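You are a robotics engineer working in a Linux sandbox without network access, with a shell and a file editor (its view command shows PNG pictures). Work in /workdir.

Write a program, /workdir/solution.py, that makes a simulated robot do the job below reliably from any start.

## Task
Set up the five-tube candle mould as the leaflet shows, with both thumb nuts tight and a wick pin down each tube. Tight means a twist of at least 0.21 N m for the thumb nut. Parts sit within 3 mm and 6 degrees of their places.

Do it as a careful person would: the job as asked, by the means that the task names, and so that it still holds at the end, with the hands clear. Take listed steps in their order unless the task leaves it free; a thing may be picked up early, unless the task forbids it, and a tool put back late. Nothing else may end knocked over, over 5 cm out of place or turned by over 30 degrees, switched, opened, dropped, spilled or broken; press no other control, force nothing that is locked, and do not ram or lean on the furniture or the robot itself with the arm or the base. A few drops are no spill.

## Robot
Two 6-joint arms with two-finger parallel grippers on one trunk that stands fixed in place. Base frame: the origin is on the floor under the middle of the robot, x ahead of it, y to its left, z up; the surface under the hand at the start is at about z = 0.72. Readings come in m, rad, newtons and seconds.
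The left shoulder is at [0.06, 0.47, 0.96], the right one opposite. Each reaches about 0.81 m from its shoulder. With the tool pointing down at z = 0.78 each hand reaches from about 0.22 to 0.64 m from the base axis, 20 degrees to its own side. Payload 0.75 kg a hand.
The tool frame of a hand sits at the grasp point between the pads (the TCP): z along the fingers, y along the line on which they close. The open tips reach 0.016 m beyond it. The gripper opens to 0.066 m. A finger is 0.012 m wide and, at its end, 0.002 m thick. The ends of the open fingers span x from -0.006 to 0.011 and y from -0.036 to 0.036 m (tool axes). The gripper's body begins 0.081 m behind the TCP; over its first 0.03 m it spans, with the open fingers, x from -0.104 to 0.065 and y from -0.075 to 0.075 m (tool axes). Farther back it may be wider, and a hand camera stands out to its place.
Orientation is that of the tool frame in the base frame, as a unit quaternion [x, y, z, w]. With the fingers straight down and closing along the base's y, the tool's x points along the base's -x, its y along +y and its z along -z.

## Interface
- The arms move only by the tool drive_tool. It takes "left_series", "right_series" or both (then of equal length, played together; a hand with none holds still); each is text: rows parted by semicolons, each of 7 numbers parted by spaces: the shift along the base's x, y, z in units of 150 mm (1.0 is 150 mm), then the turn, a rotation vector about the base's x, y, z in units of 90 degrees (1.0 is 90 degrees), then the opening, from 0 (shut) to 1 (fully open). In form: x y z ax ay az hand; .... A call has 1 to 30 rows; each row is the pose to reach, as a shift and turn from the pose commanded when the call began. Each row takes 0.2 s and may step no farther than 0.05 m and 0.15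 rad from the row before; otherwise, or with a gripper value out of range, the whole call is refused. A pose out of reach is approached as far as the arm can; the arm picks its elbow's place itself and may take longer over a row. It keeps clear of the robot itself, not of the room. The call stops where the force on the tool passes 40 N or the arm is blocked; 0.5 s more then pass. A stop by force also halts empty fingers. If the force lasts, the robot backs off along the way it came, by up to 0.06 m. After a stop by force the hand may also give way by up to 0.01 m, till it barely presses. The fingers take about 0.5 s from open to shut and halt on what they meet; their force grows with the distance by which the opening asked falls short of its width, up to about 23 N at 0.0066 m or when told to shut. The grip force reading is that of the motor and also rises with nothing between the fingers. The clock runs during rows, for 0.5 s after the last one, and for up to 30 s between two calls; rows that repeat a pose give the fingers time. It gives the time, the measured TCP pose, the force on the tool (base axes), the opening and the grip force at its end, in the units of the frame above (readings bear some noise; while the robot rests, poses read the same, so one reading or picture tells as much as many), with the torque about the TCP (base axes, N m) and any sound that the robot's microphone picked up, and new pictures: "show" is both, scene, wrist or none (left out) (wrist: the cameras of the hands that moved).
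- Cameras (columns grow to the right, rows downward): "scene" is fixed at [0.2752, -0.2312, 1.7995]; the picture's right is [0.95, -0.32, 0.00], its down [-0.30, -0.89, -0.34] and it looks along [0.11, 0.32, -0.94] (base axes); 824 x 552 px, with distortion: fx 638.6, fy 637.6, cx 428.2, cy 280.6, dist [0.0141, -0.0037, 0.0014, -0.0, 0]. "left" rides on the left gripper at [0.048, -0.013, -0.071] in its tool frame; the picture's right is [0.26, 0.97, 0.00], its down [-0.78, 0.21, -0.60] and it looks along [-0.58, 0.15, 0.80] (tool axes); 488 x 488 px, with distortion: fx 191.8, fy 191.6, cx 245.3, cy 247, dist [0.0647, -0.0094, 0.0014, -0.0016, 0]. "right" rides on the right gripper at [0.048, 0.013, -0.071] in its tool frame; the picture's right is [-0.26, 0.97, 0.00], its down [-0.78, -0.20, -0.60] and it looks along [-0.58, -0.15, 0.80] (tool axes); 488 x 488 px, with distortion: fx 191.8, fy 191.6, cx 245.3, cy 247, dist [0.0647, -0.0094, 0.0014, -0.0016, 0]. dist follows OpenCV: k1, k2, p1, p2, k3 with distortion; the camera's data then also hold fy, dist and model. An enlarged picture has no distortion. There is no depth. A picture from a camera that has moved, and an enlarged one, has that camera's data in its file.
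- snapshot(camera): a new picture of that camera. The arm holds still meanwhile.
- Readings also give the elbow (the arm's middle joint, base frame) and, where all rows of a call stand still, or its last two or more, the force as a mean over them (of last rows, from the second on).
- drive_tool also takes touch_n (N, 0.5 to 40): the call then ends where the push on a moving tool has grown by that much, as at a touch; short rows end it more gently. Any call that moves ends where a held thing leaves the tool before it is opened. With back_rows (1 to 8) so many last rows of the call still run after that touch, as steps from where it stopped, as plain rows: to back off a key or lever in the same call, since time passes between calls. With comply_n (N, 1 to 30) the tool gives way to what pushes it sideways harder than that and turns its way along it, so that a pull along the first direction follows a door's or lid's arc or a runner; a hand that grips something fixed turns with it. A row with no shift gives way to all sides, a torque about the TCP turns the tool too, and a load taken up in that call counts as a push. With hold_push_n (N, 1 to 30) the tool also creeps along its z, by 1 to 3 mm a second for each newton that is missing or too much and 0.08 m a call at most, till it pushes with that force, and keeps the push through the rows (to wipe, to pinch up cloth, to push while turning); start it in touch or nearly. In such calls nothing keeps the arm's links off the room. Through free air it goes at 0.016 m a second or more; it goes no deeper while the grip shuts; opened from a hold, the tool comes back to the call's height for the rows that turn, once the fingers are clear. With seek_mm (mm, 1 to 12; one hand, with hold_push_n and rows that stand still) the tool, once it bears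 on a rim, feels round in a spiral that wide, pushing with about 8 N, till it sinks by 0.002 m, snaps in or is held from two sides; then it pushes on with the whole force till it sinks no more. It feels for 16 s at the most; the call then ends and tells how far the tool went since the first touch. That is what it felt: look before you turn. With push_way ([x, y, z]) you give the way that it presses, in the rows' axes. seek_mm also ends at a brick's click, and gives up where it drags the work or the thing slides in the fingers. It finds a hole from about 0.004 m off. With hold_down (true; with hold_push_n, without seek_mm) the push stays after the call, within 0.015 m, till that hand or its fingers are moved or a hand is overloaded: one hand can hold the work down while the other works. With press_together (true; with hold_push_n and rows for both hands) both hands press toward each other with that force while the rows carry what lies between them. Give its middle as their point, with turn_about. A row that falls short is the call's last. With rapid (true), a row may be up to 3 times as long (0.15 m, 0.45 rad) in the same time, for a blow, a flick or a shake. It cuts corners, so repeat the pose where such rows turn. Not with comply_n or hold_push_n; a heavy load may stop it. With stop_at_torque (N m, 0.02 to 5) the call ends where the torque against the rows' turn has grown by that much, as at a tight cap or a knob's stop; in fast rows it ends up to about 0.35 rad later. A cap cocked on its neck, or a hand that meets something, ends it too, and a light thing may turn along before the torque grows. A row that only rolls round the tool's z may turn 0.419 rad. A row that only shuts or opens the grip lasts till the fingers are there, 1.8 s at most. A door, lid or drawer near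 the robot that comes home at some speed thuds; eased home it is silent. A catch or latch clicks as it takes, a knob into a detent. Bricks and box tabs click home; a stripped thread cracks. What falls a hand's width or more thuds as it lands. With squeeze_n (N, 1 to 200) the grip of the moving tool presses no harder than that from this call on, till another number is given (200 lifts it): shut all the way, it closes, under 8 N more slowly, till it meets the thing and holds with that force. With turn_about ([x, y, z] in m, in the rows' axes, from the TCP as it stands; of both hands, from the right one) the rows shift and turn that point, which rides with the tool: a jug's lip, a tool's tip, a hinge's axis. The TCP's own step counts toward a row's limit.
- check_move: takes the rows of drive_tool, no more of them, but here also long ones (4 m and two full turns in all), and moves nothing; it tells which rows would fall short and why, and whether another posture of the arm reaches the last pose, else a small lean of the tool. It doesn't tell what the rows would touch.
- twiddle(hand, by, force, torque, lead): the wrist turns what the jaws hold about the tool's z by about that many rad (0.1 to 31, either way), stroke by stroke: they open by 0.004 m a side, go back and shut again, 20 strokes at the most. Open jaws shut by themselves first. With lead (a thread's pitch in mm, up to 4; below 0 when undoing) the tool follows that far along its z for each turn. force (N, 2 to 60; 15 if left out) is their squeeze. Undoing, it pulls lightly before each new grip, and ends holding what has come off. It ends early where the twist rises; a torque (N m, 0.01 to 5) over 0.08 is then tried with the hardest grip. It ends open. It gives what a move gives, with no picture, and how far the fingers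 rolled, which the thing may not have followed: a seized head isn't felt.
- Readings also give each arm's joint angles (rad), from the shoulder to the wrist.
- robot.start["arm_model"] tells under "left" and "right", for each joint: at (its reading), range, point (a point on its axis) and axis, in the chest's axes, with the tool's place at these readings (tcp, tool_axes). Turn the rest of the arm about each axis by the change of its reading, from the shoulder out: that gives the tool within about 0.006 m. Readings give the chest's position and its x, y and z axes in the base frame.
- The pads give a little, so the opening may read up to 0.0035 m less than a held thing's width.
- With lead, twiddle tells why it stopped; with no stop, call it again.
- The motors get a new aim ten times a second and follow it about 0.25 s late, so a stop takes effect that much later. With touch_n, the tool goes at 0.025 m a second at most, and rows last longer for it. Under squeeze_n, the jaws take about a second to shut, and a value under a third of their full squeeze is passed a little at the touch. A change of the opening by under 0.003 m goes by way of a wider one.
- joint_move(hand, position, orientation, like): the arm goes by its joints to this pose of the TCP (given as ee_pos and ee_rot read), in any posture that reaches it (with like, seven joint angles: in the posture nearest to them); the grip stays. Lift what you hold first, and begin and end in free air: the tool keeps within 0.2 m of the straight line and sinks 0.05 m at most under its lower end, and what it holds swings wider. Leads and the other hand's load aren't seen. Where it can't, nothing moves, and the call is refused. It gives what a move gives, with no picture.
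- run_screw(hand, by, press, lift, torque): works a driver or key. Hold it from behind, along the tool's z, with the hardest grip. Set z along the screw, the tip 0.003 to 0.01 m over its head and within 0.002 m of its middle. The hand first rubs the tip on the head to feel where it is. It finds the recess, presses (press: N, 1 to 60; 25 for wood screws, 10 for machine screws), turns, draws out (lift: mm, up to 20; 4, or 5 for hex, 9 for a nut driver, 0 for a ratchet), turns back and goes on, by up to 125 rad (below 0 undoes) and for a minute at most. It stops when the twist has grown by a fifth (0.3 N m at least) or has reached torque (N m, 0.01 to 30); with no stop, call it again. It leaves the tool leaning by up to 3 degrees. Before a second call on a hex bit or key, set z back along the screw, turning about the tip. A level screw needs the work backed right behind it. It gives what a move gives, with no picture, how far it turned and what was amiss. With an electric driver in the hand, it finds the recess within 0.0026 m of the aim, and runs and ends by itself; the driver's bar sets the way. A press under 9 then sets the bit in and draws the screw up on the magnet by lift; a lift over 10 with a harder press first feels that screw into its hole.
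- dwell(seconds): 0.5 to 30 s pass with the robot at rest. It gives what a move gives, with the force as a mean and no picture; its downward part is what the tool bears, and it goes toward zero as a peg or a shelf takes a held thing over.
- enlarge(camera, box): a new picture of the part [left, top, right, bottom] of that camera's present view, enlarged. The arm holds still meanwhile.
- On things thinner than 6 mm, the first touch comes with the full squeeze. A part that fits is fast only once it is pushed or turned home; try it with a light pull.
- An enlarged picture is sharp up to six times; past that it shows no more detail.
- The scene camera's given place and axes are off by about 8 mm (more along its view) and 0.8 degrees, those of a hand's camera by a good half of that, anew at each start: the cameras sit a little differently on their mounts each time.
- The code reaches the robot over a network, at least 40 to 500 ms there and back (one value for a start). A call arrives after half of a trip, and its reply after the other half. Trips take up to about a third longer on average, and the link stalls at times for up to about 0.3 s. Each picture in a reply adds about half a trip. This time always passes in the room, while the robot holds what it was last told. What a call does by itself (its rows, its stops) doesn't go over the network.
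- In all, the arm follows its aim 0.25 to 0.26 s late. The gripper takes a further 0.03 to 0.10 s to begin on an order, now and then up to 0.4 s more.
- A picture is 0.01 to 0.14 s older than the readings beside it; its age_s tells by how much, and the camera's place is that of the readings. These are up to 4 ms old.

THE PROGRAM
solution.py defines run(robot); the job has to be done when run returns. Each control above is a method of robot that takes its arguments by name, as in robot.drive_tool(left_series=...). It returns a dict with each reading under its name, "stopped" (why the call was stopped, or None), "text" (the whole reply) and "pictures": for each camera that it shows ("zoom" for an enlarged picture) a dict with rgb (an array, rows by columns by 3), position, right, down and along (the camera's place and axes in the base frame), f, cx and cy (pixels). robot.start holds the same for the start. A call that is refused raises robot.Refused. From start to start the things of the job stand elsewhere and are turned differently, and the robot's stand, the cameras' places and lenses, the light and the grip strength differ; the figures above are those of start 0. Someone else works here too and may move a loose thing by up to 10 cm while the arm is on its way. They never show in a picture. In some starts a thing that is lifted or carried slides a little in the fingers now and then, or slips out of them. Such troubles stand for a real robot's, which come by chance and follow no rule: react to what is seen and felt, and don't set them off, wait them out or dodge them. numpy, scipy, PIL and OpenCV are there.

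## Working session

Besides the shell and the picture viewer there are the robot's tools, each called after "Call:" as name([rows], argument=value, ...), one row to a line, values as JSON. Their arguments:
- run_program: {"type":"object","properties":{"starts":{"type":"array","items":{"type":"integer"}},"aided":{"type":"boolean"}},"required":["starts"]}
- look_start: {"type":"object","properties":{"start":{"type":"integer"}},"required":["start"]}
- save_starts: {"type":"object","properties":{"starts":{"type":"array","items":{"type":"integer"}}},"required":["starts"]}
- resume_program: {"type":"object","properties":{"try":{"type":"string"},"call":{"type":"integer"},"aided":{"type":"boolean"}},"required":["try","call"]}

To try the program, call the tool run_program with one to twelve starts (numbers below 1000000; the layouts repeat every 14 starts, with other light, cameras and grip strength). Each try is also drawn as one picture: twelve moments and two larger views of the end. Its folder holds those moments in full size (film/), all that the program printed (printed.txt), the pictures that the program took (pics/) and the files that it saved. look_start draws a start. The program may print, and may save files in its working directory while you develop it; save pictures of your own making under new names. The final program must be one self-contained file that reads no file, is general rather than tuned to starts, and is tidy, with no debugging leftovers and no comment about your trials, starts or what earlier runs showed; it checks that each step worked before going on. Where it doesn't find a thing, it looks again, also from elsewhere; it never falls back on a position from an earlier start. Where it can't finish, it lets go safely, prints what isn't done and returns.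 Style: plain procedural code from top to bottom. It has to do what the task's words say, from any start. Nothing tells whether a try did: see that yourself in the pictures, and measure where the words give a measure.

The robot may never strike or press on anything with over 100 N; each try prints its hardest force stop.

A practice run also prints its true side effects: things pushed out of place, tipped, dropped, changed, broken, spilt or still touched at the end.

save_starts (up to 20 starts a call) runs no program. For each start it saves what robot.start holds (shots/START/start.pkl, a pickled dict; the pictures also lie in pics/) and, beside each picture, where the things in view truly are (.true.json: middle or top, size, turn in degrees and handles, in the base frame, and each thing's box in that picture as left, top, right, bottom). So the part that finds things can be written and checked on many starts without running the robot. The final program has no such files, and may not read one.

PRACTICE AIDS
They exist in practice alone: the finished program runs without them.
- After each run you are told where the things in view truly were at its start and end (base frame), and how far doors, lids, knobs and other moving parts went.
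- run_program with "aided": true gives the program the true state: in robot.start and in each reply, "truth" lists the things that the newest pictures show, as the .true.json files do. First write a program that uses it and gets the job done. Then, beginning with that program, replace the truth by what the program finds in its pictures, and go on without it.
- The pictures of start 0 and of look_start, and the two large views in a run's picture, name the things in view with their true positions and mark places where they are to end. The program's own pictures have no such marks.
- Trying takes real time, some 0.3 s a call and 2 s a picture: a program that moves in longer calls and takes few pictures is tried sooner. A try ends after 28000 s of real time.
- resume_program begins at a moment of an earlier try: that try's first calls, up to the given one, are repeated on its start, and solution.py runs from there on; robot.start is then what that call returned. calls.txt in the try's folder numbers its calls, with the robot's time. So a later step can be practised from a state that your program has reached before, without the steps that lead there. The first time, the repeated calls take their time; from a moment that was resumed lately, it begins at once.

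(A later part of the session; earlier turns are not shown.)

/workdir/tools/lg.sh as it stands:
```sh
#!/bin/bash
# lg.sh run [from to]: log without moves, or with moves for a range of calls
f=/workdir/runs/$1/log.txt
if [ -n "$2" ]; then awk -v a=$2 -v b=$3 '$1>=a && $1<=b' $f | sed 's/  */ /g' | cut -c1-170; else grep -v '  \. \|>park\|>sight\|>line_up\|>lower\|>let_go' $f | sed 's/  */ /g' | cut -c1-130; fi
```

```bash
cd /workdir; cat src/50_find.py src/70_plan.py
```

```text
# ---------------------------------------------------------------- finding things on the table

COUNT = {"base": 1, "trough": 1, "bar": 1, "rack": 1, "block": 1, "cup": 4, "seal": 5, "nut": 2, "tube": 5, "pin": 5}

# Range of hue (degrees) and of saturation by which a kind of thing is known.
COLOURS = {"base": (170, 300, 0.0, 0.6), "trough": (80, 175, 0.07, 1), "bar": (255, 335, 0.05, 1),
           "rack": (10, 70, 0.0, 1), "block": (10, 70, 0.0, 1), "cup": (0, 45, 0.0, 1), "seal": (335, 375, 0.4, 1),
           "pin": (195, 250, 0.2, 1), "nut": (34, 75, 0.0, 1), "tube": (0, 360, 0.0, 0.3)}

# The ways a thing can rest, upright first: its pose over a point of the table, the height of its clearest
# edges and, where it has fallen over, how far along and how high over that point it can be picked up.
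LYING, ON_SIDE, UPSIDE_DOWN = turn("y", 90 * DEG), turn("x", 90 * DEG), turn("x", 180 * DEG)
RESTS = {kind: [(np.eye(4), height, [])] for kind, height in (
    ("base", 16), ("trough", 22), ("bar", 22), ("rack", 20), ("block", 50), ("cup", 35), ("seal", 30), ("nut", 14),
    ("tube", 80))}
RESTS["pin"] = [(shift(z=4), 126, []), (shift(-62, 0, 1) @ turn("y", 87 * DEG), 8, [(x, 6) for x in (-20, -5, 10, 25)])]
RESTS["tube"] += [(shift(-40, 0, 12) @ LYING, 12, [(-32, 12), (-20, 12)])]
RESTS["seal"] += [(shift(-14, 0, 13) @ LYING, 13, [(-10, 13)]), (shift(z=30) @ UPSIDE_DOWN, 29, [(0, 27)])]
RESTS["nut"] += [(shift(-9, 0, 13.8) @ LYING, 14, [(0, 14)]), (shift(z=14) @ UPSIDE_DOWN, 12, [(0, 8)])]
RESTS["trough"] += [(shift(z=22) @ UPSIDE_DOWN, 21, [(x, 15) for x in (-45, -20, 20, 45)])]
RESTS["bar"] += [(shift(0, 18, 9) @ ON_SIDE, 15, [(x, z) for x in range(-80, 81, 20) for z in (9, 14)]),
                 (shift(z=22) @ UPSIDE_DOWN, 8, [(x, 7) for x in range(-80, 81, 20)])]


def colour_mask(rgb, kind):
    low, high, pale, strong = COLOURS[kind]
    hue, saturation, value = cv2.split(cv2.cvtColor(rgb.astype("f4") / 255, cv2.COLOR_RGB2HSV))
    tinted = ((hue - low) % 360 <= high - low) & (saturation >= pale) & (saturation <= strong) & (value > 0.02)
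    washed_out = (value > 0.93) & (saturation < 0.1) & (kind in ("bar", "nut", "rack", "block"))
    return tinted | washed_out | (value < 0.6) & (saturation < 0.1) & (value > 0.02) & (kind == "base")


def colour_share(pic, thing):
    """How much of a thing's area in the picture has its colour."""
    area = np.zeros(pic["rgb"].shape[:2], "u1")
    cv2.fillConvexPoly(area, cv2.convexHull(project(pic, points_of(thing["kind"], thing["pose"])).astype("i4")), 1)
    return (area & colour_mask(pic["rgb"], thing["kind"])).sum() / (area.sum() + 1)


def top_view(pic, z, step):
    """The picture laid onto a level plane (rows along x, columns along y), and the points of its pixels."""
    (x0, y0), (x1, y1) = pic.get("area", ((130, -600), (880, 680)))
    x, y = np.meshgrid(np.arange(x0, x1, step), np.arange(y0, y1, step), indexing="ij")
    points = np.dstack([x, y, np.full(x.shape, z)])
    pixel = norm(points[len(x) // 2].mean(0) - pic["pose"][:3, 3]) / pic["f"]
    smooth = cv2.GaussianBlur(pic["rgb"], (0, 0), max(0.3, 0.35 * step / pixel))
    return cv2.remap(smooth, project(pic, points).astype("f4"), None, cv2.INTER_LINEAR), points


def template(kind, T, eye, step):
    """Kernels for the edge directions and the coloured area of a thing, as seen on the level plane through the origin."""
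    form, local_eye = SHAPES[kind], apply(inv(T), eye)
    flatten = np.vstack([np.eye(2), -eye[:2] / eye[2]])
    edges = outline(form, local_eye)
    if lean_of(T) > 1:
        edges = edges[~hidden(edges[:, :3], local_eye, form["solids"], -0.15)]
        edges = edges[np.unique(apply(T, edges[:, :3]) @ flatten // 2, axis=0, return_index=True)[1]]
    else:
        edges = edges[np.abs(apply(T, edges[:, :3])[:, 2] - 4.25) < 9.75]
    cells = (apply(T, edges[:, :3]) @ flatten / step).round().astype("i4")
    half = np.abs(cells).max() + 1
    cells += half
    angles = 2 * np.arctan2(*(edges[:, 3:] @ T[:3, :3].T @ flatten).T[::-1])
    kernel = np.zeros((3, 2 * half + 1, 2 * half + 1), "f4")
    np.add.at(kernel[0], tuple(cells.T), np.cos(angles) / len(cells))
    np.add.at(kernel[1], tuple(cells.T), -np.sin(angles) / len(cells))
    coloured = edges[:, 2] > (100 if kind == "pin" else -1)
    cv2.fillConvexPoly(kernel[2], cv2.convexHull(cells[coloured, ::-1].copy()), 1)
    return kernel


def candidates(pic, kind, known, n, way=0):
    """The n likeliest poses of a thing that rests in the given way, by edges that no known thing explains."""
    rest, height, _ = RESTS[kind][way]
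    z, lying = WORLD["table"] + height, abs(rest[2, 2]) < 0.5
    step = 2.5 if COUNT[kind] == 1 else 1.5 if lying else 1.0
    view, points = top_view(pic, z, step)
    field = edge_directions(view, 0.7)
    for thing in known:
        edges = visible_edges(pic, SHAPES[thing["kind"]], thing["pose"])
        ends = np.stack([apply(thing["pose"], edges[:, :3] + s * edges[:, 3:]) for s in (-2, 2)], 1)
        cells = (onto_plane(pic, project(pic, ends), z) - points[0, 0])[..., 1::-1] / step
        cv2.polylines(field, list(cells.round().astype("i4")), False, (0, 0), 2)
    eye = pic["pose"][:3, 3] - points.mean((0, 1)) if way else np.array([0.01, 0.01, 1000.0])
    if lying or kind in ("rack", "block"):
        yaws = np.arange(0, 360, 4)
    else:
        yaws = np.arange(0, 180, 2) if COUNT[kind] == 1 else [0]
    colour = colour_mask(view, kind).astype("f4")
    best, best_yaw = np.full(colour.shape, -1, "f4"), np.zeros(colour.shape)
    for yaw in np.multiply(yaws, DEG):
        kernel = template(kind, shift(z=-height) @ turn("z", yaw) @ rest, eye, step)
        share = cv2.filter2D(colour, -1, kernel[2] / kernel[2].sum())
        votes = sum(cv2.filter2D(field[..., i], -1, kernel[i]) for i in (0, 1)) * np.minimum(0.3 + 1.4 * share, 1)
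        best_yaw[votes > best] = yaw
        best = np.maximum(best, votes)
    on_table = (points[..., 0] > STAND_EDGE[0] - 12) & (points[..., 0] < LEAFLET_X + (70 * (kind != "tube") if way else 140))
    peaks = np.argwhere((best == maximum_filter(best, 15)) & (best > 0.25) & on_table)
    peaks = sorted(map(tuple, peaks), key=lambda p: -best[p])[:n]
    return [shift(*points[p][:2], WORLD["table"]) @ turn("z", best_yaw[p]) @ rest for p in peaks]


def of_kind(kind):
    return [t for t in THINGS if t["kind"] == kind]


def loose(kind=None):
    return [t for t in THINGS if t["slot"] is None and kind in (None, t["kind"])]


def forget(thing):
    THINGS[:] = besides(thing)
    WORLD["lost"].append(thing)


def besides(thing):
    return [t for t in THINGS if t is not thing]


def base_pose():
    return of_kind("base")[0]["pose"]


def mould_shape():
    return merged([(t["kind"], t["seat"]) for t in THINGS if t["slot"] is not None])


def set_base(pose):
    for thing in THINGS:
        if thing["slot"] is not None:
            thing["pose"] = pose @ thing["seat"]


def middle_of(kind, pose):
    points = points_of(kind, pose)
    return (points.min(0) + points.max(0)) / 2


def impossible(kind, pose):
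    """Whether a thing at this pose would reach into the table or a known thing, be a drawing, or a pin on its tip."""
    points, (x, y, _) = points_of(kind, pose), middle_of(kind, pose)
    if kind in PARTS and x > LEAFLET_X + 70 and abs(y) < 260 or points[:, 2].min() < WORLD["table"] - 25:
        return True
    if kind == "pin":
        return lean_of(pose) < 0.5 and any(norm((t["pose"] - pose)[:2, 3]) > 75 for t in of_kind("block"))
    points = np.vstack([points, (points + points.mean(0)) / 2])
    for other in THINGS:
        if lean_of(pose) > 1 or {kind, other["kind"]} not in ({"tube", "rack"}, {"block", "pin"}):
            local = apply(inv(other["pose"]), points + 3 * UP)
            if any(((local @ s[:, :3].T + s[:, 3]).max(1) < -2).sum() > 3 for s in SHAPES[other["kind"]]["solids"]):
                return True
    return False


def rest_doubt(thing, across, up, pitch=2.0):
    """How far the pose of a resting thing may be off; pitch is for the length of a fallen one."""
    kind = thing["kind"]
    rest, height, _ = RESTS[kind][thing["rest"]]
    spin = 8 if kind == "nut" else 1.5
    if thing["rest"]:
        roll = 0.3 if COUNT[kind] > 1 and abs(rest[2, 2]) < 0.5 else 2.0
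        return spread(across, across, 2.5 * up, roll, pitch, spin + 0.5, inv(rest))
    lean = 2.0 if kind == "pin" else 0.4
    return spread(across, across, up, lean, lean, spin, shift(z=height * 0.85))


def seat_fit(pic, kind, slot, others):
    """The best fit of a part in its seat or on its way down there."""
    doubt = spread(1, 1, 1.5, 1.5, 1.5, 8 if kind == "nut" else 0.5, shift(z=PARTS[kind]["hold"]))
    heights = np.arange(0, min(PARTS[kind]["depth"] + THREAD, 40), 4)
    return max((fit([pic], SHAPES[kind], shift(z=height) @ slot_pose(kind, slot), doubt, others, 12) for height in heights),
               key=lambda found: found["score"])


def askew_fit(pic, kind, place):
    """The best fit of a small round part that is seen at a place, whichever way it points and on whatever it lies."""
    centre, ray = shift(*middle_of(kind, np.eye(4))), pic["pose"][:3, 3] - place
    poses = [shift(*place + ray * lift / ray[2]) @ turn("z", yaw * DEG) @ turn("y", pitch * DEG) @ inv(centre)
             for lift in (2, 18) for pitch in (20, 55, 90, 135) for yaw in range(0, 360, 40)]
    for size, keep in ((1, 6), (0.5, 2), (0.3, 1)):
        fits = [fit([pic], SHAPES[kind], T, spread(6, 6, 6, 14, 14, 3, centre) * size ** 2, THINGS, 12) for T in poses]
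        fits = sorted(fits, key=lambda found: -found["score"] * min(found["count"], 70))[:keep]
        poses = [found["pose"] for found in fits]
    lean = lean_of(poses[0])
    return dict(fits[0], kind=kind, slot=None, rest=int(lean > 55 * DEG) + int(lean > 135 * DEG), score=fits[0]["score"] - 0.05)


def search(pic, kind, thorough):
    """Where things of a kind may be that aren't known yet, best first; a thorough search also tries fallen and seated ones."""
    hits = []
    for way in range(len(RESTS[kind]) if thorough else 1):
        for pose in candidates(pic, kind, THINGS, 4 if thorough else COUNT[kind] + 7, way):
            thing = {"kind": kind, "pose": pose, "rest": way, "slot": None}
            found = fit([pic], SHAPES[kind], pose, rest_doubt(thing, 2, 1 if way else 2.5), THINGS, 8)
            if way and kind in ("pin", "bar", "trough") and found["score"] < 0.6:
                leaning = fit([pic], SHAPES[kind], pose, rest_doubt(thing, 9, 9, 12), THINGS, 100)
                found = leaning if leaning["score"] > found["score"] + 0.1 else found
            if not impossible(kind, found["pose"]):
                hits.append(dict(thing, **found))
    for slot in open_slots(kind) if thorough else ():
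        hits.append(dict(seat_fit(pic, kind, slot, THINGS), kind=kind, rest=0, slot=None))
    if "tool" in pic and kind in ("seal", "nut") and all(hit["score"] < 0.58 for hit in hits):
        hits = [hit for hit in hits if colour_share(pic, hit) > 0.25]
        for hit in sorted(hits, key=lambda hit: -hit["score"] * colour_share(pic, hit))[:1]:
            found = askew_fit(pic, kind, middle_of(kind, hit["pose"]))
            if colour_share(pic, found) > 0.5:
                hits.append(found)
    hits = [hit for hit in hits if hit["count"] > max(24, (0.12 if hit["rest"] else 0.25) * len(SHAPES[kind]["edges"]))]
    return sorted(hits, key=lambda hit: -hit["score"])


def least_score(thing):
    """The score from which a fit shows that a thing is there; lying down, the bright parts mirror the table."""
    return 0.38 if thing["rest"] and thing["kind"] in ("pin", "tube") else 0.48


def in_plain_view(pic, thing):
    form, pose = SHAPES[thing["kind"]], thing["pose"]
    return (in_frame(pic, project(pic, points_of(thing["kind"], pose))).all()
            and len(visible_edges(pic, form, pose, besides(thing))) > 0.4 * len(form["edges"]))


def take_stock(pic):
    """Check the loose things and bare seals that the picture should show, and search it for what is missing.

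    A part that has been lost may have fallen over, so only a hand's camera is trusted to find it again.
    """
    for seal in of_kind("seal"):
        if seal["slot"] in open_slots("tube") and "tool" not in pic and in_plain_view(pic, seal):
            if seat_fit(pic, "seal", seal["slot"], besides(seal))["score"] < 0.45:
                forget(seal)
    for thing in loose():
        if in_plain_view(pic, thing) and all(ARM[hand]["held"] is not thing for hand in HANDS):
            found = fit([pic], SHAPES[thing["kind"]], thing["pose"], rest_doubt(thing, 2.5, 1.5), besides(thing), 8)
            thing["pose"] = found["pose"]
            if found["score"] < least_score(thing) - 0.15 * ("tool" in pic):
                forget(thing)
    for kind, count in COUNT.items():
        close = "tool" in pic and kind in PARTS
        if len(of_kind(kind)) < count and (close or not any(t["kind"] == kind in PARTS for t in WORLD["lost"])):
            for hit in search(pic, kind, close):
                apart = [norm(middle_of(kind, hit["pose"]) - middle_of(kind, t["pose"])) for t in of_kind(kind)]
                if hit["score"] > least_score(hit) and len(apart) < count and min(apart, default=99) > 20:
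                    THINGS.append(hit)


def find_mould(pic):
    form, pose = mould_shape(), base_pose()
    doubt = spread(4, 4, 0.3, 0.05, 0.05, 1.5)
    fits = [fit([pic], form, pose, doubt, loose())]
    if fits[0]["score"] < 0.4:
        for T in candidates(pic, "base", loose(), 4):
            fits.append(fit([pic], form, T @ turn("z", np.pi * round(yaw_of(inv(T) @ pose) / np.pi)), doubt, loose()))
    found = max(fits, key=lambda f: f["score"])
    if found["score"] >= 0.4:
        set_base(upright(found["pose"]))


def table_points():
    x, y = np.meshgrid(np.arange(190, 780, 15), np.arange(-480, 570, 15))
    return np.c_[x.ravel(), y.ravel(), np.full(x.size, WORLD["table"] + 20)]


def overview():
    for hand in HANDS:
        park(hand)
        if ARM[hand]["held"]:
            ARM[hand]["held"]["pose"] = tool_pose(hand) @ ARM[hand]["held"]["in_hand"]
    WORLD["overview"] = mosaic("scene", table_points(), 3)
    return WORLD["overview"]


def nearest_hand(pose):
    return min(HANDS, key=lambda hand: norm(pose[:2, 3] - ARM[hand]["shoulder"][:2]))


def hover(hand, place):
    """Bring the hand's camera high over a place on the table."""
    outward = np.arctan2(*(place[:2] - ARM[hand]["shoulder"][:2])[::-1])
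    tools = shift(*place[:2], WORLD["table"]) @ turn("z", outward) @ turn("y", np.arange(0, -60, -5) * DEG) @ DOWN
    tools = raised(tools @ shift(40, 0, -270), FULL_GAP)
    park(HANDS[hand == "left"])
    rise(hand)
    ARM[hand]["gap"] = FULL_GAP
    travel(hand, tools[np.minimum(joint_room(hand, inverse(hand, tools)), 0.1).argmax()])


def look_closer(place, reach=170):
    """Take stock of the table round a place with the camera of the nearer hand."""
    hand = nearest_hand(shift(*place))
< truncated lines 291-357 >
...orearm at each tool pose and the things on the table."""
    pieces = hand_pieces(gap)
    solids, corners = [hull(piece) for piece in pieces], np.vstack(pieces)
    points = np.vstack([points_of(t["kind"], t["pose"]) for t in things])
    points = points[np.unique(points // 3, axis=0, return_index=True)[1]]
    points = points[points[:, 2] > WORLD["table"] + 5]
    tall = points[points[:, 2] > WORLD["table"] + 100]
    elbows, wrists, _ = links(hand, inverse(hand, tool))
    gaps = []
    for T, elbow, wrist in zip(tool, elbows[:, :3, 3], wrists[:, :3, 3]):
        local = apply(inv(T), points)
        local = local[(np.abs(local - [-19, 0, -92]) < [105, 95, 128]).all(1)]
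        gap = min((local @ s[:, :3].T + s[:, 3]).max(1).min(initial=20) for s in solids)
        along = np.clip((tall - wrist) @ (elbow - wrist) / norm(elbow - wrist) ** 2, 0, 1)
        forearm = norm(tall - wrist - np.outer(along, elbow - wrist), axis=1).min() - 45
        body = apply(T, corners[corners[:, 2] < -65]) - [0, 0, WORLD["table"]]
        leaflet = (max(LEAFLET_X, T[0, 3] + 20) + 0.7 * body[:, 2] - body[:, 0]).min()
        stand = (apply(T, corners)[:, ::2] - STAND_EDGE).max(1).min()
        gaps.append(min(gap, forearm, leaflet, stand, (body[:, 2].min() - 12) / 3))
    return np.array(gaps)


def pose_costs(hand, tool, kind, grasp, room, things, spare=1.0):
    """How bad each tool pose is for reach and clearance; infinite where it leaves less than spare mm.

    After repeated setbacks the costs are stirred, so that another way gets tried.
    """
    gap = PARTS[kind]["width"] + room
    high = raised(tool, gap, () if grasp is None else points_of(kind, inv(grasp)))
    q, q_high = inverse(hand, tool), inverse(hand, shift(z=10) @ high)
    reach = np.minimum(joint_room(hand, q), joint_room(hand, q_high))
    usable = (reach > 0.03 * spare) & (np.abs(q - q_high).max(1) < 1.5) & (lowest(tool, gap) > spare)
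    costs = np.full(len(tool), np.inf)
    if usable.any():
        free = clearance(hand, tool[usable], gap, things)
        if np.abs(tool[:, 2, 1]).max() > 0.1:
            free = np.minimum(free, clearance(hand, (shift(*22 * way_out(tool).T) @ tool)[usable], gap, things))
        cramped = np.maximum(9 - free, 0) ** 2 / 6 + 8 * np.maximum(0.25 - reach[usable], 0)
        stretched = 6 * np.maximum(1 - q[usable, 2], 0) + 0.1 * np.abs(q[usable][:, [3, 5]]).sum(1)
        costs[usable] = np.where(free > spare, cramped + stretched, np.inf)
    return costs + max(WORLD["setbacks"] - 1, 0) * WORLD["random"].uniform(0, 2, len(costs))


def plan(kind, source, target, things, centre=0):
    """The best way for one hand to carry a part, held near a centre along it, from one pose to another among these things."""
    best = {"cost": np.inf}
    poses, awkward = grasps(kind, centre)
    for i in np.argsort(awkward):
        for hand in HANDS:
            if awkward[i] < best["cost"]:
                take, leave = source @ spins(kind) @ poses[i], target @ spins(kind) @ poses[i]
                if (joint_room(hand, inverse(hand, leave)) > 0).any():
                    taking = pose_costs(hand, take, kind, poses[i], TAKE_ROOM, things)
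                    taking[(inv(source) @ take)[:, 0, 3] * centre < -400] = np.inf
                    if awkward[i] + taking.min() < best["cost"]:
                        leaving = pose_costs(hand, shift(z=3) @ leave, kind, poses[i], LEAVE_ROOM, things)
                        cost = awkward[i] + taking.min() + leaving.min()
                        if cost < best["cost"]:
                            best = {"cost": cost, "hand": hand, "take": take[taking.argmin()]}
    return best


def leave_pose(hand, target):
    """The best tool pose that sets the held part at the target, as it now lies in the fingers, or None."""
    thing = ARM[hand]["held"]
    grasp = inv(thing["in_hand"])
    tools = target @ spins(thing["kind"]) @ grasp
    costs = pose_costs(hand, shift(z=3) @ tools, thing["kind"], grasp, LEAVE_ROOM, besides(thing), -1.5)
    return tools[costs.argmin()] if costs.min() < np.inf else None


def plan_strokes(slot):
    """The hand, its grasp, and the angles from and to which it can best turn a nut; a stretched arm is unsteady."""
    best = (-np.inf,)
    for hand in HANDS:
        for grasp, awkward in zip(*grasps("nut")):
            grasp = shift(z=0.5) @ grasp @ shift(x=PAD[0])
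            tools = slot_pose("nut", slot) @ spins("nut") @ grasp
            usable = pose_costs(hand, shift(z=4) @ tools, "nut", grasp, TAKE_ROOM, [t for t in THINGS if t["kind"] != "nut"]) < np.inf
            q = inverse(hand, tools)
            onward = usable & np.roll(usable, 1) & (np.abs(np.roll(q, 1, 0) - q).max(1) < 0.45)
            for start in np.flatnonzero(onward):
                steps = min(np.roll(onward[::-1], start + 1).argmin(), 28)
                merit = steps / (4 + awkward + 15 * max(0.95 - q[start, 2], 0))
                if merit > best[0]:
                    best = (merit, hand, grasp, start * 10 * DEG, (start - steps) * 10 * DEG)
    if len(best) == 1:
        raise Trouble("no hand can turn the nut")
    return best[1:]


def free_spots(thing, hands, n):
    """Poses on bare table, well clear of other things, that the given hands reach most easily."""
    kind, step = thing["kind"], 5.0
    view, points = top_view(WORLD["overview"], WORLD["table"], step)
    inside = (points[..., 0] > 205) & (points[..., 0] < 630) & (np.abs(points[..., 1] - 40) < 460)
    tint = np.diff(np.log(view + 4.0), axis=2)
    bare = inside & (norm(tint - np.median(tint[inside], 0), axis=2) < 0.2) & (view.max(2) > 15)
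    low, tall = bare.astype("u1"), np.ones(bare.shape, "u1")
    for other in besides(thing):
        corners = points_of(other["kind"], other["pose"])
        cells = cv2.convexHull(((corners - points[0, 0])[:, 1::-1] / step).round().astype("i4"))
        cv2.fillConvexPoly(tall if corners[:, 2].max() > WORLD["table"] + 60 else low, cells, 0)
    low, tall = (cv2.distanceTransform(mask, cv2.DIST_L2, 5) * step for mask in (low, tall))
    far = sum(np.maximum(np.abs(norm(points[..., :2] - ARM[hand]["shoulder"][:2], axis=2) - 410) - 110, 0) for hand in hands)
    spots = []
    for yaw in np.arange(0, 180, 15 if COUNT[kind] == 1 else 180) * DEG:
        footprint = np.zeros((61, 61), "u1")
        cells = (points_of(kind, turn("z", yaw))[:, 1::-1] / step + 30).round().astype("i4")
        cv2.fillConvexPoly(footprint, cv2.convexHull(cells), 1)
        to_low, to_tall = cv2.erode(low, footprint), cv2.erode(tall, footprint)
        merit = np.minimum(to_low, 45) + np.minimum(to_tall, 60) + np.minimum(tall, 115) - far / 2
        merit = np.where(np.minimum(to_low, to_tall) >= 20, merit - norm(points - thing["pose"][:3, 3], axis=2) / 50, -1e3)
        for cell in map(tuple, np.argwhere((merit == maximum_filter(merit, 9)) & (merit > -1e3))):
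            spots.append((merit[cell], shift(*points[cell]) @ turn("z", yaw)))
    return [pose for _, pose in sorted(spots, key=lambda spot: -spot[0])[:n]]


def open_slots(kind):
    taken = [t["slot"] for t in of_kind(kind)]
    return sorted((s for s in PARTS[kind]["slots"] if s not in taken), key=lambda s: slot_pose(kind, s)[1, 3])


def halts_for(thing, hands):
    """Places, each with its slot, where a part can be left for a while. A pin can only stand in a hole of the bar."""
    if thing["kind"] == "pin":
        return [(slot_pose("pin", slot), slot) for slot in open_slots("pin")]
    return [(spot, None) for spot in free_spots(thing, hands, 8)]


def plan_halt(thing, target, later=()):
    """The best way to set a part down so that it can be taken from there to the target."""
    kind, best = thing["kind"], {"cost": np.inf}
    for spot, slot in halts_for(thing, {nearest_hand(thing["pose"]), nearest_hand(target)}):
        onward = plan(kind, spot, target, besides(thing) + list(later))["cost"]
        if onward < best["cost"]:
            first = plan(kind, thing["pose"], spot, besides(thing))
            if first["cost"] + onward < best["cost"]:
                best = dict(first, cost=first["cost"] + onward, spot=spot, slot=slot)
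    return best


def in_the_way(thing):
    """The loose parts without which a hand would get at this one."""
    kind, pose = thing["kind"], thing["pose"]
    kept, movable, blocking = [], [], []
    for other in sorted(besides(thing), key=lambda t: -norm((t["pose"] - pose)[:2, 3])):
        near = norm(points_of(other["kind"], other["pose"]) - pose[:3, 3], axis=1).min() < 230
        (movable if near and other["slot"] is None and other["kind"] in PARTS else kept).append(other)
    if plan(kind, pose, pose, kept)["cost"] < np.inf:
        for other in movable:
            (kept if plan(kind, pose, pose, kept + [other])["cost"] < np.inf else blocking).append(other)
    return blocking


def plan_drag(nut):
    """A pin, the way to take it, and the tool poses in which it hooks the nut and draws it to where a hand gets at it."""
    crowd = np.vstack([points_of(t["kind"], t["pose"]) for t in besides(nut)])[:, :2]
    for length in (60, 90, 120, 160):
        best = (np.inf,)
        for angle in np.arange(0, 360, 15) * DEG:
            steps = np.linspace(0, length, 8)
            path = shift(steps * np.cos(angle), steps * np.sin(angle)) @ upright(nut["pose"])
            if norm(crowd - path[1:, None, :2, 3], axis=2).min() < 22 or path[-1, 0, 3] > max(path[0, 0, 3] + 20, 640):
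                continue
            onward = plan("nut", path[-1], path[-1], besides(nut))["cost"]
            for pin in loose("pin") if onward < min(best[0], 16) else ():
                way = plan("pin", pin["pose"], path[0], besides(pin))
                if way["cost"] < np.inf:
                    grasp = inv(pin["pose"]) @ way["take"]
                    tools = shift(z=3) @ path[:, None] @ spins("pin") @ grasp
                    costs = np.max([pose_costs(way["hand"], row, "pin", grasp, 0, besides(pin)) for row in tools], 0)
                    if onward + way["cost"] + costs.min() < best[0]:
                        best = (onward + way["cost"] + costs.min(), pin, way, tools[[0, -1], costs.argmin()])
        if len(best) > 1:
            return best[1:]
    raise Trouble("no hand gets at the nut")


def fallen_grasps(thing):
    """The ways to pick up a fallen part: hand, tool pose in the part's frame and cost."""
    kind, gap = thing["kind"], PARTS[thing["kind"]]["width"] + TAKE_ROOM
    rest, _, holds = RESTS[kind][thing["rest"]]
    yaws = range(0, 360, 30 if COUNT[kind] > 1 and rest[2, 2] < -0.5 else 180)
    x, z, yaw, roll, tilt = np.array([(*hold, yaw, roll, tilt) for hold in holds for yaw in yaws
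                                      for roll in range(-32, 33, 8) for tilt in range(-48, 49, 8)], float).T
    tools = thing["pose"] @ inv(rest) @ shift(x, 0, z) @ turn("z", yaw * DEG)
    tools = tools @ turn("x", roll * DEG) @ turn("y", tilt * DEG) @ DOWN @ shift(*-PAD)
    lift = np.maximum(1.1 - lowest(tools, gap), 0)
    usable = lift < 4.5
    tools, awkward = (shift(z=lift) @ tools)[usable], (lift + np.abs(roll) / 3 + (x / 45) ** 2)[usable]
    return [(hand, inv(thing["pose"]) @ tool, cost) for hand in HANDS for tool, cost in
            zip(tools, awkward + pose_costs(hand, tools, kind, None, TAKE_ROOM, besides(thing))) if cost < np.inf]


def hands_apart(first, second, gap):
    """The least gap between two hands at these tool poses while either backs off."""
    pieces = [np.array(piece) for piece in hand_pieces(gap)]
    points = np.vstack([np.linspace(piece[:, None], piece[None], 12).reshape(-1, 3) for piece in pieces])
    points = points[np.unique(points // 2, axis=0, return_index=True)[1]]
    poses = [inv(first @ shift(z=-a)) @ second @ shift(z=-b) for a, b in ((0, 0), (0, 20), (0, 45), (20, 0), (45, 0))]
    points = np.vstack([apply(T, points) for T in poses + [inv(poses[0])]])
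    return min((points @ s[:, :3].T + s[:, 3]).max(1).min() for s in map(hull, pieces))


def stand_off(hand, tool):
    return shift(y=-130 * SIDE[hand]) @ tool


def meeting_poses(kind, left, right):
    """Poses in the air in which the hands may hold a part with these two grasps, and the joints' room in each."""
    up = -(left + right)[:3, 2]
    ahead = np.cross(((left - right) @ [0, 0, -200, 1])[:3], up)
    between = shift(*(left + right)[:3, 3] / 2)
    between[:3, :3] = np.transpose([axis / norm(axis) for axis in (ahead, np.cross(up, ahead), up)])
    x, y, z, yaw, pitch, roll = WORLD["random"].uniform((260, -80, 200, -1, -0.9, -0.4), (520, 80, 440, 1, 0.3, 0.4), (1500, 6)).T
    poses = shift(x, y, WORLD["table"] + z) @ turn("z", yaw) @ turn("y", pitch) @ turn("x", roll) @ inv(between)
    room = np.ones(len(poses))
    for hand, grasp in zip(HANDS, (left, right)):
        tools = np.array([poses @ grasp, poses @ grasp @ shift(z=-50)])
        q = inverse(hand, np.concatenate([tools, stand_off(hand, tools)]))
        fine = (np.ptp(q, axis=0).max(1) < 1) & (lowest(tools, FULL_GAP, points_of(kind, inv(grasp))).min(0) > CLEAR_HEIGHT)
        room = np.minimum(room, np.where(fine, joint_room(hand, q).min(0), -1))
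    return poses, room


def plan_pass(thing):
    """How one hand picks up a fallen part, and where and how the other takes it over to set it upright."""
    kind, best = thing["kind"], {"cost": np.inf}
    givings, (poses, awkward) = fallen_grasps(thing), grasps(kind)
    halts, leavings = {hand: halts_for(thing, {hand, nearest_hand(base_pose())}) for hand in HANDS}, {}
    if not givings:
        return best
    odds = np.exp(-np.array([cost for _, _, cost in givings]) / 3), np.exp(-awkward / 3)
    for i, j in zip(*(WORLD["random"].choice(len(p), 600, p=p / p.sum()) for p in odds)):
        giver, given, cost = givings[i]
        taker, taken = HANDS[giver == "left"], WORLD["random"].choice(spins(kind)) @ poses[j]
        cost += awkward[j]
        if cost < best["cost"] and -0.65 < given[:3, 2] @ taken[:3, 2] < 0.6:
            if (taker, j) not in leavings:
                leavings[taker, j] = [pose_costs(taker, shift(z=3) @ spot @ spins(kind) @ poses[j], kind, poses[j], LEAVE_ROOM,
                                                 besides(thing)).min() for spot, _ in halts[taker]] + [np.inf]
            apart = hands_apart(given, taken, PARTS[kind]["width"] + TAKE_ROOM)
            cost += min(leavings[taker, j]) + max(22 - apart, 0) / 2
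            if cost < best["cost"] and apart > 3:
                meetings, room = meeting_poses(kind, *((given, taken) if giver == "left" else (taken, given)))
                cost += 25 * max(0.3 - room.max(), 0)
                if cost < best["cost"] and room.max() > 0.05:
                    spot, slot = halts[taker][np.argmin(leavings[taker, j])]
                    best = {"cost": cost, "giver": giver, "given": given, "hand": taker, "taken": taken,
                            "meeting": meetings[room.argmax()], "spot": spot, "slot": slot}
    return best
```

```bash
cd /workdir; for s in 77 79 80 81 82 84 86 87; do echo == $s; tools/lg.sh 026_start$s | grep 'DROP\|RESULT\|PRINT' | awk '{a[NR]=$0} /RESULT/{ if ($0 ~ /False/) for(i=l+1;i<=NR;i++) print a[i]; l=NR}'; done
```

```text
== 77
 291 635.1 DROP pin@[ 540. -306. 782.] 12
 308 672.6 PRINT Setback the pin is not where it was
 324 708.9 PRINT Setback the pin is not where it was
 340 747.0 PRINT Setback the pin is not where it was
 340 747.0 RESULT pin False 2 49
== 79
 427 805.3 DROP pin@[ 459. -343. 779.] 1
 444 837.5 PRINT Setback the hands can't stand the fallen pin up
 460 879.1 PRINT Setback the hands can't stand the fallen pin up
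 476 919.4 PRINT Setback the hands can't stand the fallen pin up
 476 919.4 RESULT pin False 2 49
 493 955.1 DROP bar@[ 642. -388. 740.] 91
 512 999.7 PRINT Setback the hands can't stand the fallen bar up
 528 1040.0 PRINT Setback the hands can't stand the fallen bar up
 546 1084.3 PRINT Setback the hands can't stand the fallen bar up
 546 1084.3 RESULT bar False 2 53
== 80
 202 375.6 DROP seal@[744. 263. 748.] 97
 307 716.9 RESULT seal False 1 105
 324 748.9 DROP pin@[ 515. -170. 784.] 14
 339 780.4 PRINT Setback the hands can't stand the fallen pin up
 352 815.1 PRINT Setback the pin is not where it was
 367 852.0 PRINT Setback the pin is not where it was
 367 852.0 RESULT pin False 2 43
== 81
 100 186.2 DROP trough@[290. -15. 741.] 63
 142 277.2 PRINT Setback the trough can't be made out in the other hand
 196 363.1 PRINT Setback the right hand does not get to its place
 243 442.2 PRINT Setback the left hand can't set the trough down there
 243 442.2 RESULT trough False 2 143
 257 463.9 DROP tube@[311. 205. 744.] 71
 281 526.8 PRINT Setback the hands can't stand the fallen nut up
 300 582.0 PRINT Setback the hands can't stand the fallen nut up
 319 636.8 PRINT Setback the hands can't stand the fallen nut up
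 319 636.8 RESULT tube False 2 62
 333 660.3 DROP tube@[312. 203. 745.] 51
 350 685.4 PRINT Setback the tube is not where it was
 363 707.3 PRINT Setback the tube is not where it was
 376 729.0 PRINT Setback the tube is not where it was
 376 729.0 RESULT tube False 2 43
 505 945.5 DROP bar@[ 565. -162. 740.] 40
 522 986.7 PRINT Setback the hands can't stand the fallen bar up
 537 1025.9 PRINT Setback the hands can't stand the fallen bar up
 553 1075.4 PRINT Setback the hands can't stand the fallen bar up
 553 1075.4 RESULT bar False 2 48
== 82
 107 188.3 DROP bar@[646. 79. 737.] 67
 126 224.2 PRINT Setback the hands can't stand the fallen bar up
 143 256.5 PRINT Setback the hands can't stand the fallen bar up
 160 289.2 PRINT Setback the hands can't stand the fallen bar up
 160 289.2 RESULT bar False 2 53
 237 397.9 DROP pin@[ 579. -193. 780.] 9
 255 427.2 PRINT Setback the hands can't stand the fallen pin up
 275 471.7 PRINT Setback the hands can't stand the fallen pin up
 292 510.7 PRINT Setback the hands can't stand the fallen pin up
 292 510.7 RESULT pin False 2 55
== 84
 97 208.9 DROP tube@[722. 337. 741.] 108
 129 259.8 PRINT Setback the right hand does not get to its place
 154 301.3 PRINT Setback the right hand does not get to its place
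 182 345.4 PRINT Setback the right hand does not get to its place
 182 345.4 RESULT tube False 2 85
 276 542.3 DROP bar@[665. 103. 740.] 102
 384 940.2 RESULT bar False 1 108
== 86
 223 440.7 DROP pin@[ 550. -112. 781.] 6
 242 475.7 PRINT Setback the hands can't stand the fallen pin up
 260 511.8 PRINT Setback the hands can't stand the fallen pin up
 309 663.1 RESULT pin False 2 86
== 87
 542 1116.0 DROP trough@[544. -35. 737.] 78
 583 1189.8 PRINT Setback the trough has left the fingers
 619 1262.6 PRINT Setback the left hand does not get to its place
 646 1323.2 PRINT Setback the trough is not where it was
 646 1323.2 RESULT trough False 2 104
```

```bash
cd /workdir; sed -n 287,316p src/50_find.py; sed -n 1,45p src/70_plan.py; cat src/45_move.py
```

```text
def look_closer(place, reach=170):
    """Take stock of the table round a place with the camera of the nearer hand."""
    hand = nearest_hand(shift(*place))
    hover(hand, place)
    take_stock(dict(look_at(hand, place, reach), area=(place[:2] - 1.5 * reach, place[:2] + 1.5 * reach)))


def missing():
    return [kind for kind in PARTS if len(of_kind(kind)) < COUNT[kind]]


def survey():
    """Find out how things stand; what the scene camera misses or only suspects is sought with the hands' cameras."""
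    pic = overview()
    find_mould(pic)
    take_stock(pic)
    if any(ARM[hand]["held"] for hand in HANDS):
        return
    suspects = [hit for kind in missing() for hit in search(pic, kind, True)[:3] if hit["score"] > 0.25]
    mistaken = [middle_of(t["kind"], t["pose"]) for t in WORLD["lost"] if t["rest"]]
    suspects.sort(key=lambda hit: sum(norm(middle_of(hit["kind"], hit["pose"]) - place) < 40 for place in mistaken))
    suspects += [t for t in WORLD["lost"] if t["kind"] in missing()][-2:] + of_kind("base")
    places = [(middle_of(t["kind"], t["pose"]), 45 + np.ptp(SHAPES[t["kind"]]["edges"], axis=0).max() / 2) for t in suspects]
    grid = [np.array([x, y, WORLD["table"]]) for x in (300, 470, 640) for y in (-380, -130, 130, 380)]
    for place, reach in places + [(p, 170) for p in sorted(grid, key=lambda p: norm(p - places[0][0]))]:
        if missing():
            look_closer(place, reach)


# ---------------------------------------------------------------- planning how to take and set a part
# For each part: where along the base it goes and at what height, how far it slides into its seat and how
# well it must be lined up for that, its width between the fingers, and the height at which the pads take it.

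PARTS = {
    "seal": {"slots": SOCKETS, "seat": 10, "depth": 7, "play": 0.5, "width": 26, "hold": 15.5},
    "tube": {"slots": SOCKETS, "seat": 28, "depth": 12, "play": 0.5, "width": 24, "hold": 62},
    "trough": {"slots": (0,), "seat": 102.6, "depth": 45.5, "play": 0.7, "width": 48, "hold": 11},
    "bar": {"slots": (0,), "seat": 112.6, "depth": 35.5, "play": 0.7, "width": 18, "hold": 17},
    "nut": {"slots": POSTS, "seat": 134.6, "depth": 5.5, "play": 0.5, "width": 27.5, "hold": 9.5},
    "pin": {"slots": SOCKETS, "seat": 28.6, "depth": 106, "play": 0.9, "width": 13, "hold": 116},
}
THREAD, PITCH, TIGHT, WRIST_FRICTION = 8.0, 1.25, 0.21, 0.16
PAD = np.array([3.0, 0.0, 10.0])
TAKE_ROOM, LEAVE_ROOM, NEAR_HOME = 14, 7, 3.2


def slot_pose(kind, slot):
    return base_pose() @ shift(slot, 0, PARTS[kind]["seat"])


def grasps(kind, centre=0):
    """Tool poses in the part's frame that take it, and how awkward each is. A pin's tip has to stay in view."""
    if COUNT[kind] == 1:
        rolls = range(-32, 33, 8) if kind == "bar" else range(-12, 13, 4)
        ways = [(x, 0, tilt, roll) for x in range(-80, 81, 20) for tilt in range(-42, 43, 7) for roll in rolls]
    else:
        tilts = range(-48, 7, 3) if kind == "pin" else range(-56, 57, 4)
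        ways = [(0, higher, tilt, 0) for tilt in tilts for higher in ((0, 9) if kind in ("seal", "tube") else (0,))]
    x, higher, tilt, roll = np.array(ways, float).T
    height = PARTS[kind]["hold"] + higher + np.abs(tilt) / 30 + np.abs(roll) / 4 * (kind == "trough")
    poses = shift(x, 0, height) @ turn("x", roll * DEG) @ turn("y", tilt * DEG) @ DOWN @ shift(*-PAD)
    return poses, ((np.abs(x) - abs(centre)) / (18 if kind == "bar" else 12)) ** 2 + higher + (tilt / 20) ** 2 + np.abs(roll) / 4


def spins(kind):
    return turn("z", np.arange(0, 360, 180 if COUNT[kind] == 1 else 10) * DEG)


def clearance(hand, tool, gap, things):
    """The gap between the hand or forearm at each tool pose and the things on the table."""
    pieces = hand_pieces(gap)
    solids, corners = [hull(piece) for piece in pieces], np.vstack(pieces)
    points = np.vstack([points_of(t["kind"], t["pose"]) for t in things])
    points = points[np.unique(points // 3, axis=0, return_index=True)[1]]
# ---------------------------------------------------------------- moving
# The joints sag under the arm's weight and stick within a band about their command. Each arm keeps
# "aim", the motor angles it should now have, and "slack", the side of that band each joint is on.

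def droop(hand, q):
    """How far each joint's command must lead against gravity, and half the width of its friction band."""
    elbow, wrist, tool = links(hand, np.vstack([q, q + 1e-4 * np.eye(6)]))
    energy = 9.81e-3 * (0.9 * elbow[:, 2, 3] + 0.41 * wrist[:, 2, 3] + 0.75 * (tool @ [-20, 0, -110, 1])[:, 2])
    load = (energy[1:] - energy[0]) / 1e-4
    return (np.array([0, 2.5 * load[1] - 2, -10.5, 12 * load[3], 11 * load[4], 0]) / 1000,
            np.array([4, 2.5 + 1.25 * abs(load[1]), 5.2, 1.2, 0.8, 3]) / 1000)


def aimed_pose(hand):
    return forward(hand, ARM[hand]["aim"] + ARM[hand]["offset"])


def take_bearings(hand):
    """Reckon the next move from where the arm is read to be."""
    ARM[hand]["aim"] = read_joints(hand)


def drive(hand, path, **options):
    """Run through a series of joint angles. Gives why the robot stopped short, or None."""
    arm = ARM[hand]
    commands = []
    for q in np.vstack([arm["aim"], path - arm["offset"]]):
        arm["slack"] = np.clip(arm["slack"] + (q - arm["aim"]) / 0.0005, -1, 1)
        arm["aim"] = q
        lead, band = droop(hand, q)
        commands.append(forward(hand, q + lead + arm["slack"] * band))
    for first in range(0, len(path), 30):
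        origin, rows = commands[first], []
        for T in commands[first + 1:first + 31]:
            row = np.r_[(T - origin)[:3, 3] / 150, to_vector(T @ inv(origin))[3:] / (np.pi / 2), arm["gap"] / FULL_GAP]
            rows.append(" ".join("%.6f" % v for v in row))
        stopped = call("drive_tool", **{hand + "_series": "; ".join(rows)}, **options)["stopped"]
        if arm["held"] and finger_gap(hand) < EMPTY_GAP:
            thing, arm["held"] = arm["held"], None
            forget(thing)
            raise Trouble("the %s has left the fingers" % thing["kind"])
        if stopped:
            take_bearings(hand)
            return stopped
    return None


def eased(rows):
    """Fractions of a way that would take so many rows at full pace, with a gentle start and end."""
    n = int(np.ceil(rows + 1e-6))
    steps = np.r_[0.4, np.ones(n - 1), 0.5, 0.15] if n > 1 else np.ones(1)
    return np.cumsum(steps) / steps.sum()


def slide(hand, goal, pace, **options):
    """Move the tool in a straight line, pace mm a row."""
    start = aimed_pose(hand)
    way = to_vector(inv(start) @ goal)
    poses = [start @ to_pose(way * s) for s in eased(max(norm(way[:3]) / pace, norm(way[3:]) / 0.08))]
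    return drive(hand, inverse(hand, np.array(poses)), **options)


def go(hand, goal, pace=25):
    """A straight move through free air."""
    for near_enough in (9, 18):
        take_bearings(hand)
        stopped = slide(hand, goal, pace)
        if stopped:
            raise Trouble("the %s arm was stopped: %s" % (hand, stopped))
        if norm((goal - tool_pose(hand))[:3, 3]) < near_enough:
            return
    raise Trouble("the %s arm is held back" % hand)


def level_miss(tool, goal, points):
    return (apply(goal, points) - apply(tool, points))[:, :2]


def height_over(hand, goal, points):
    return (apply(tool_pose(hand), points) - apply(goal, points))[:, 2].mean()


def wrist_turn(hand, q, points, wanted):
    """The turn of the wrist joints alone that moves points of the tool sideways as wanted."""
    J = np.array([level_miss(forward(hand, q), T, points).ravel() for T in forward(hand, q + 1e-4 * np.eye(6)[3:])]) / 1e-4
    return np.r_[0, 0, 0, np.linalg.solve(J @ J.T + np.diag([400, 400, 4000]), J @ np.ravel(wanted))]


def step_down(hand, goal, points, height, within):
    """Sink to a height over the goal while the wrist, whose joints stick least, keeps points of the tool in line."""
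    take_bearings(hand)
    q = joints(hand)
    miss = level_miss(forward(hand, q), goal, points)
    if norm(miss, axis=1).max() > within:
        q += 0.85 * wrist_turn(hand, q, points, miss)
    tool = forward(hand, q)
    drop = (apply(tool, points) - apply(goal, points))[:, 2].mean() - height
    return slide(hand, shift(z=0 if -2.4 < drop < 0.7 else -drop) @ tool, 4)


def way_out(tool):
    """Upward within the plane between the fingers, for each tool pose."""
    way = UP - tool[..., 2:3, 1] * tool[..., :3, 1]
    return way / norm(way, axis=-1, keepdims=True)


def line_up(hand, goal, points, height, within, way=UP):
    """Come down to a height over the goal, with points of the tool straight over their places."""
    for back in (10, 5):
        go(hand, shift(*UP * height + way * back) @ goal, 8)
        if norm(level_miss(tool_pose(hand), goal, points).mean(0)) < 1.8:
            break
    bent = 0.0
    for i in range(30):
        miss = norm(level_miss(tool_pose(hand), goal, points), axis=1).max()
        above = height_over(hand, goal, points) - height
        if miss < within * (1 + i / 10) and -2.5 < above < 1.2 + i / 15:
            return
        step_down(hand, goal, points, height + np.clip(above, 0, min(miss, 2)) * (i < 4), 0.8 * within)
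        bent = max(bent + (tool_pose(hand) - aimed_pose(hand))[2, 3] - 1, 0) * (above > 0)
        if bent > 9:
            break
    raise Trouble("the %s hand does not get to its place" % hand)


def wiggle(hand, points, radius):
    """Move points of the tool once round a small circle; the second of two lags, so that the part also swivels."""
    take_bearings(hand)
    q = joints(hand)
    path = []
    for i, size in enumerate(radius * np.r_[0.5, np.ones(9), 0.5, 0]):
        angles = i * np.pi / 4 + radius * (1 + np.arange(len(points)))
        path.append(q + wrist_turn(hand, q, points, size * np.c_[np.cos(angles), np.sin(angles)]))
    return drive(hand, np.array(path))


def lower(hand, goal, points, floor=-8, guided=False):
    """Ease down to the goal, or to a floor over it, and wiggle where the part catches. Gives the height reached.

    The soft arm presses with about 1 N for each mm that it is bent. A guided part goes faster and is steered less.
    A small part that has landed well off its place is lined up again, as it would lever at what it stands on.
    """
    height, bent, radius, landings = height_over(hand, goal, points), 0.0, 1.5, 1
    while height > floor and (bent < 4 or height > 2.2 and radius < 5):
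        if bent < 4:
            step = 12 if guided and height > 25 and bent < 1.5 else min(4, 6 - bent, height - floor + 1.5)
            stopped = step_down(hand, goal, points, height - step, 0.7 + guided if bent < 1.5 else np.inf)
        elif guided or len(points) > 1 or height < 4.5 or norm(level_miss(tool_pose(hand), goal, points)) < 0.9 + radius / 2:
            step, stopped = 0, wiggle(hand, points, radius)
            radius += 0.7
        elif landings < 4:
            line_up(hand, goal, points, height + 3.5, 0.6)
            height, bent, radius, landings = height_over(hand, goal, points), 0.0, 1.5, landings + 1
            continue
        else:
            break
        sunk = height - height_over(hand, goal, points)
        height, bent = height - sunk, max(bent + step - sunk, 0)
        if sunk > 2.5:
            bent, radius = min(bent, max(step - sunk, 0)), 1.5
        bent = max(bent, WORLD["readings"][hand + "_contact_force"][2] - 7)
        if stopped:
            break
    return height


def grip(hand, gap, **options):
    """Set the fingers' opening, and give the opening that they reach."""
    arm = ARM[hand]
    arm["gap"] = min(gap, FULL_GAP)
    drive(hand, np.tile(arm["aim"] + arm["offset"], (2, 1)), **options)
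    return finger_gap(hand)


def lowest(poses, gap, load=()):
    """Height over the table of the lowest point of a hand and its load, for each tool pose."""
    points = np.vstack(hand_pieces(gap) + [np.reshape(load, (-1, 3))])
    return (poses[..., 2, :3] @ points.T).min(-1) + poses[..., 2, 3] - WORLD["table"]


def raised(poses, gap, load=()):
    """The tool poses, lifted as far as needed to pass over everything on the table."""
    return shift(z=np.maximum(CLEAR_HEIGHT - lowest(poses, gap, load), 0)) @ poses


def load_points(hand):
    held = ARM[hand]["held"]
    return points_of(held["kind"], held["in_hand"]) if held else ()


def rise(hand):
    if ARM[hand]["gap"] == 0 and not ARM[hand]["held"]:
        grip(hand, max(finger_gap(hand), 12) + 10)
    now = tool_pose(hand)
    goal = raised(now, ARM[hand]["gap"], load_points(hand))
    if goal[2, 3] > now[2, 3] + 6:
        go(hand, goal)


def travel(hand, goal):
    """Rise clear, and swing to the goal or to the clear pose straight above it."""
    ARM[hand]["parked"] = False
    rise(hand)
    take_bearings(hand)
    gap, load = ARM[hand]["gap"], load_points(hand)
    start, end = joints(hand), inverse(hand, raised(goal, gap, load))
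    path = inverse(hand, raised(forward(hand, np.linspace(start, end, 60)), gap, load))
    path = np.vstack([start, np.clip(path, JOINT_LOW + ARM[hand]["offset"], JOINT_HIGH + ARM[hand]["offset"])])
    poses = forward(hand, path)
    steps = np.array([to_vector(D) for D in inv(poses[:-1]) @ poses[1:]])
    rows = np.r_[0, np.cumsum(np.maximum(norm(steps[:, :3], axis=1) / 28, norm(steps[:, 3:], axis=1) / 0.1))]
    at = eased(rows[-1]) * rows[-1]
    stopped = drive(hand, np.array([np.interp(at, rows, angles) for angles in path.T]).T)
    if stopped:
        raise Trouble("the %s arm was stopped: %s" % (hand, stopped))


def park(hand):
    """Fold the arm in, out of the scene camera's way; a loaded hand stays over the table."""
    if not ARM[hand]["parked"]:
        if ARM[hand]["held"]:
            travel(hand, shift(280, -400 * SIDE[hand], 950) @ DOWN)
        else:
            travel(hand, shift(60, -200 * SIDE[hand], 1000) @ turn("z", SIDE[hand] * np.pi / 2) @ DOWN)
        ARM[hand]["parked"] = True
```

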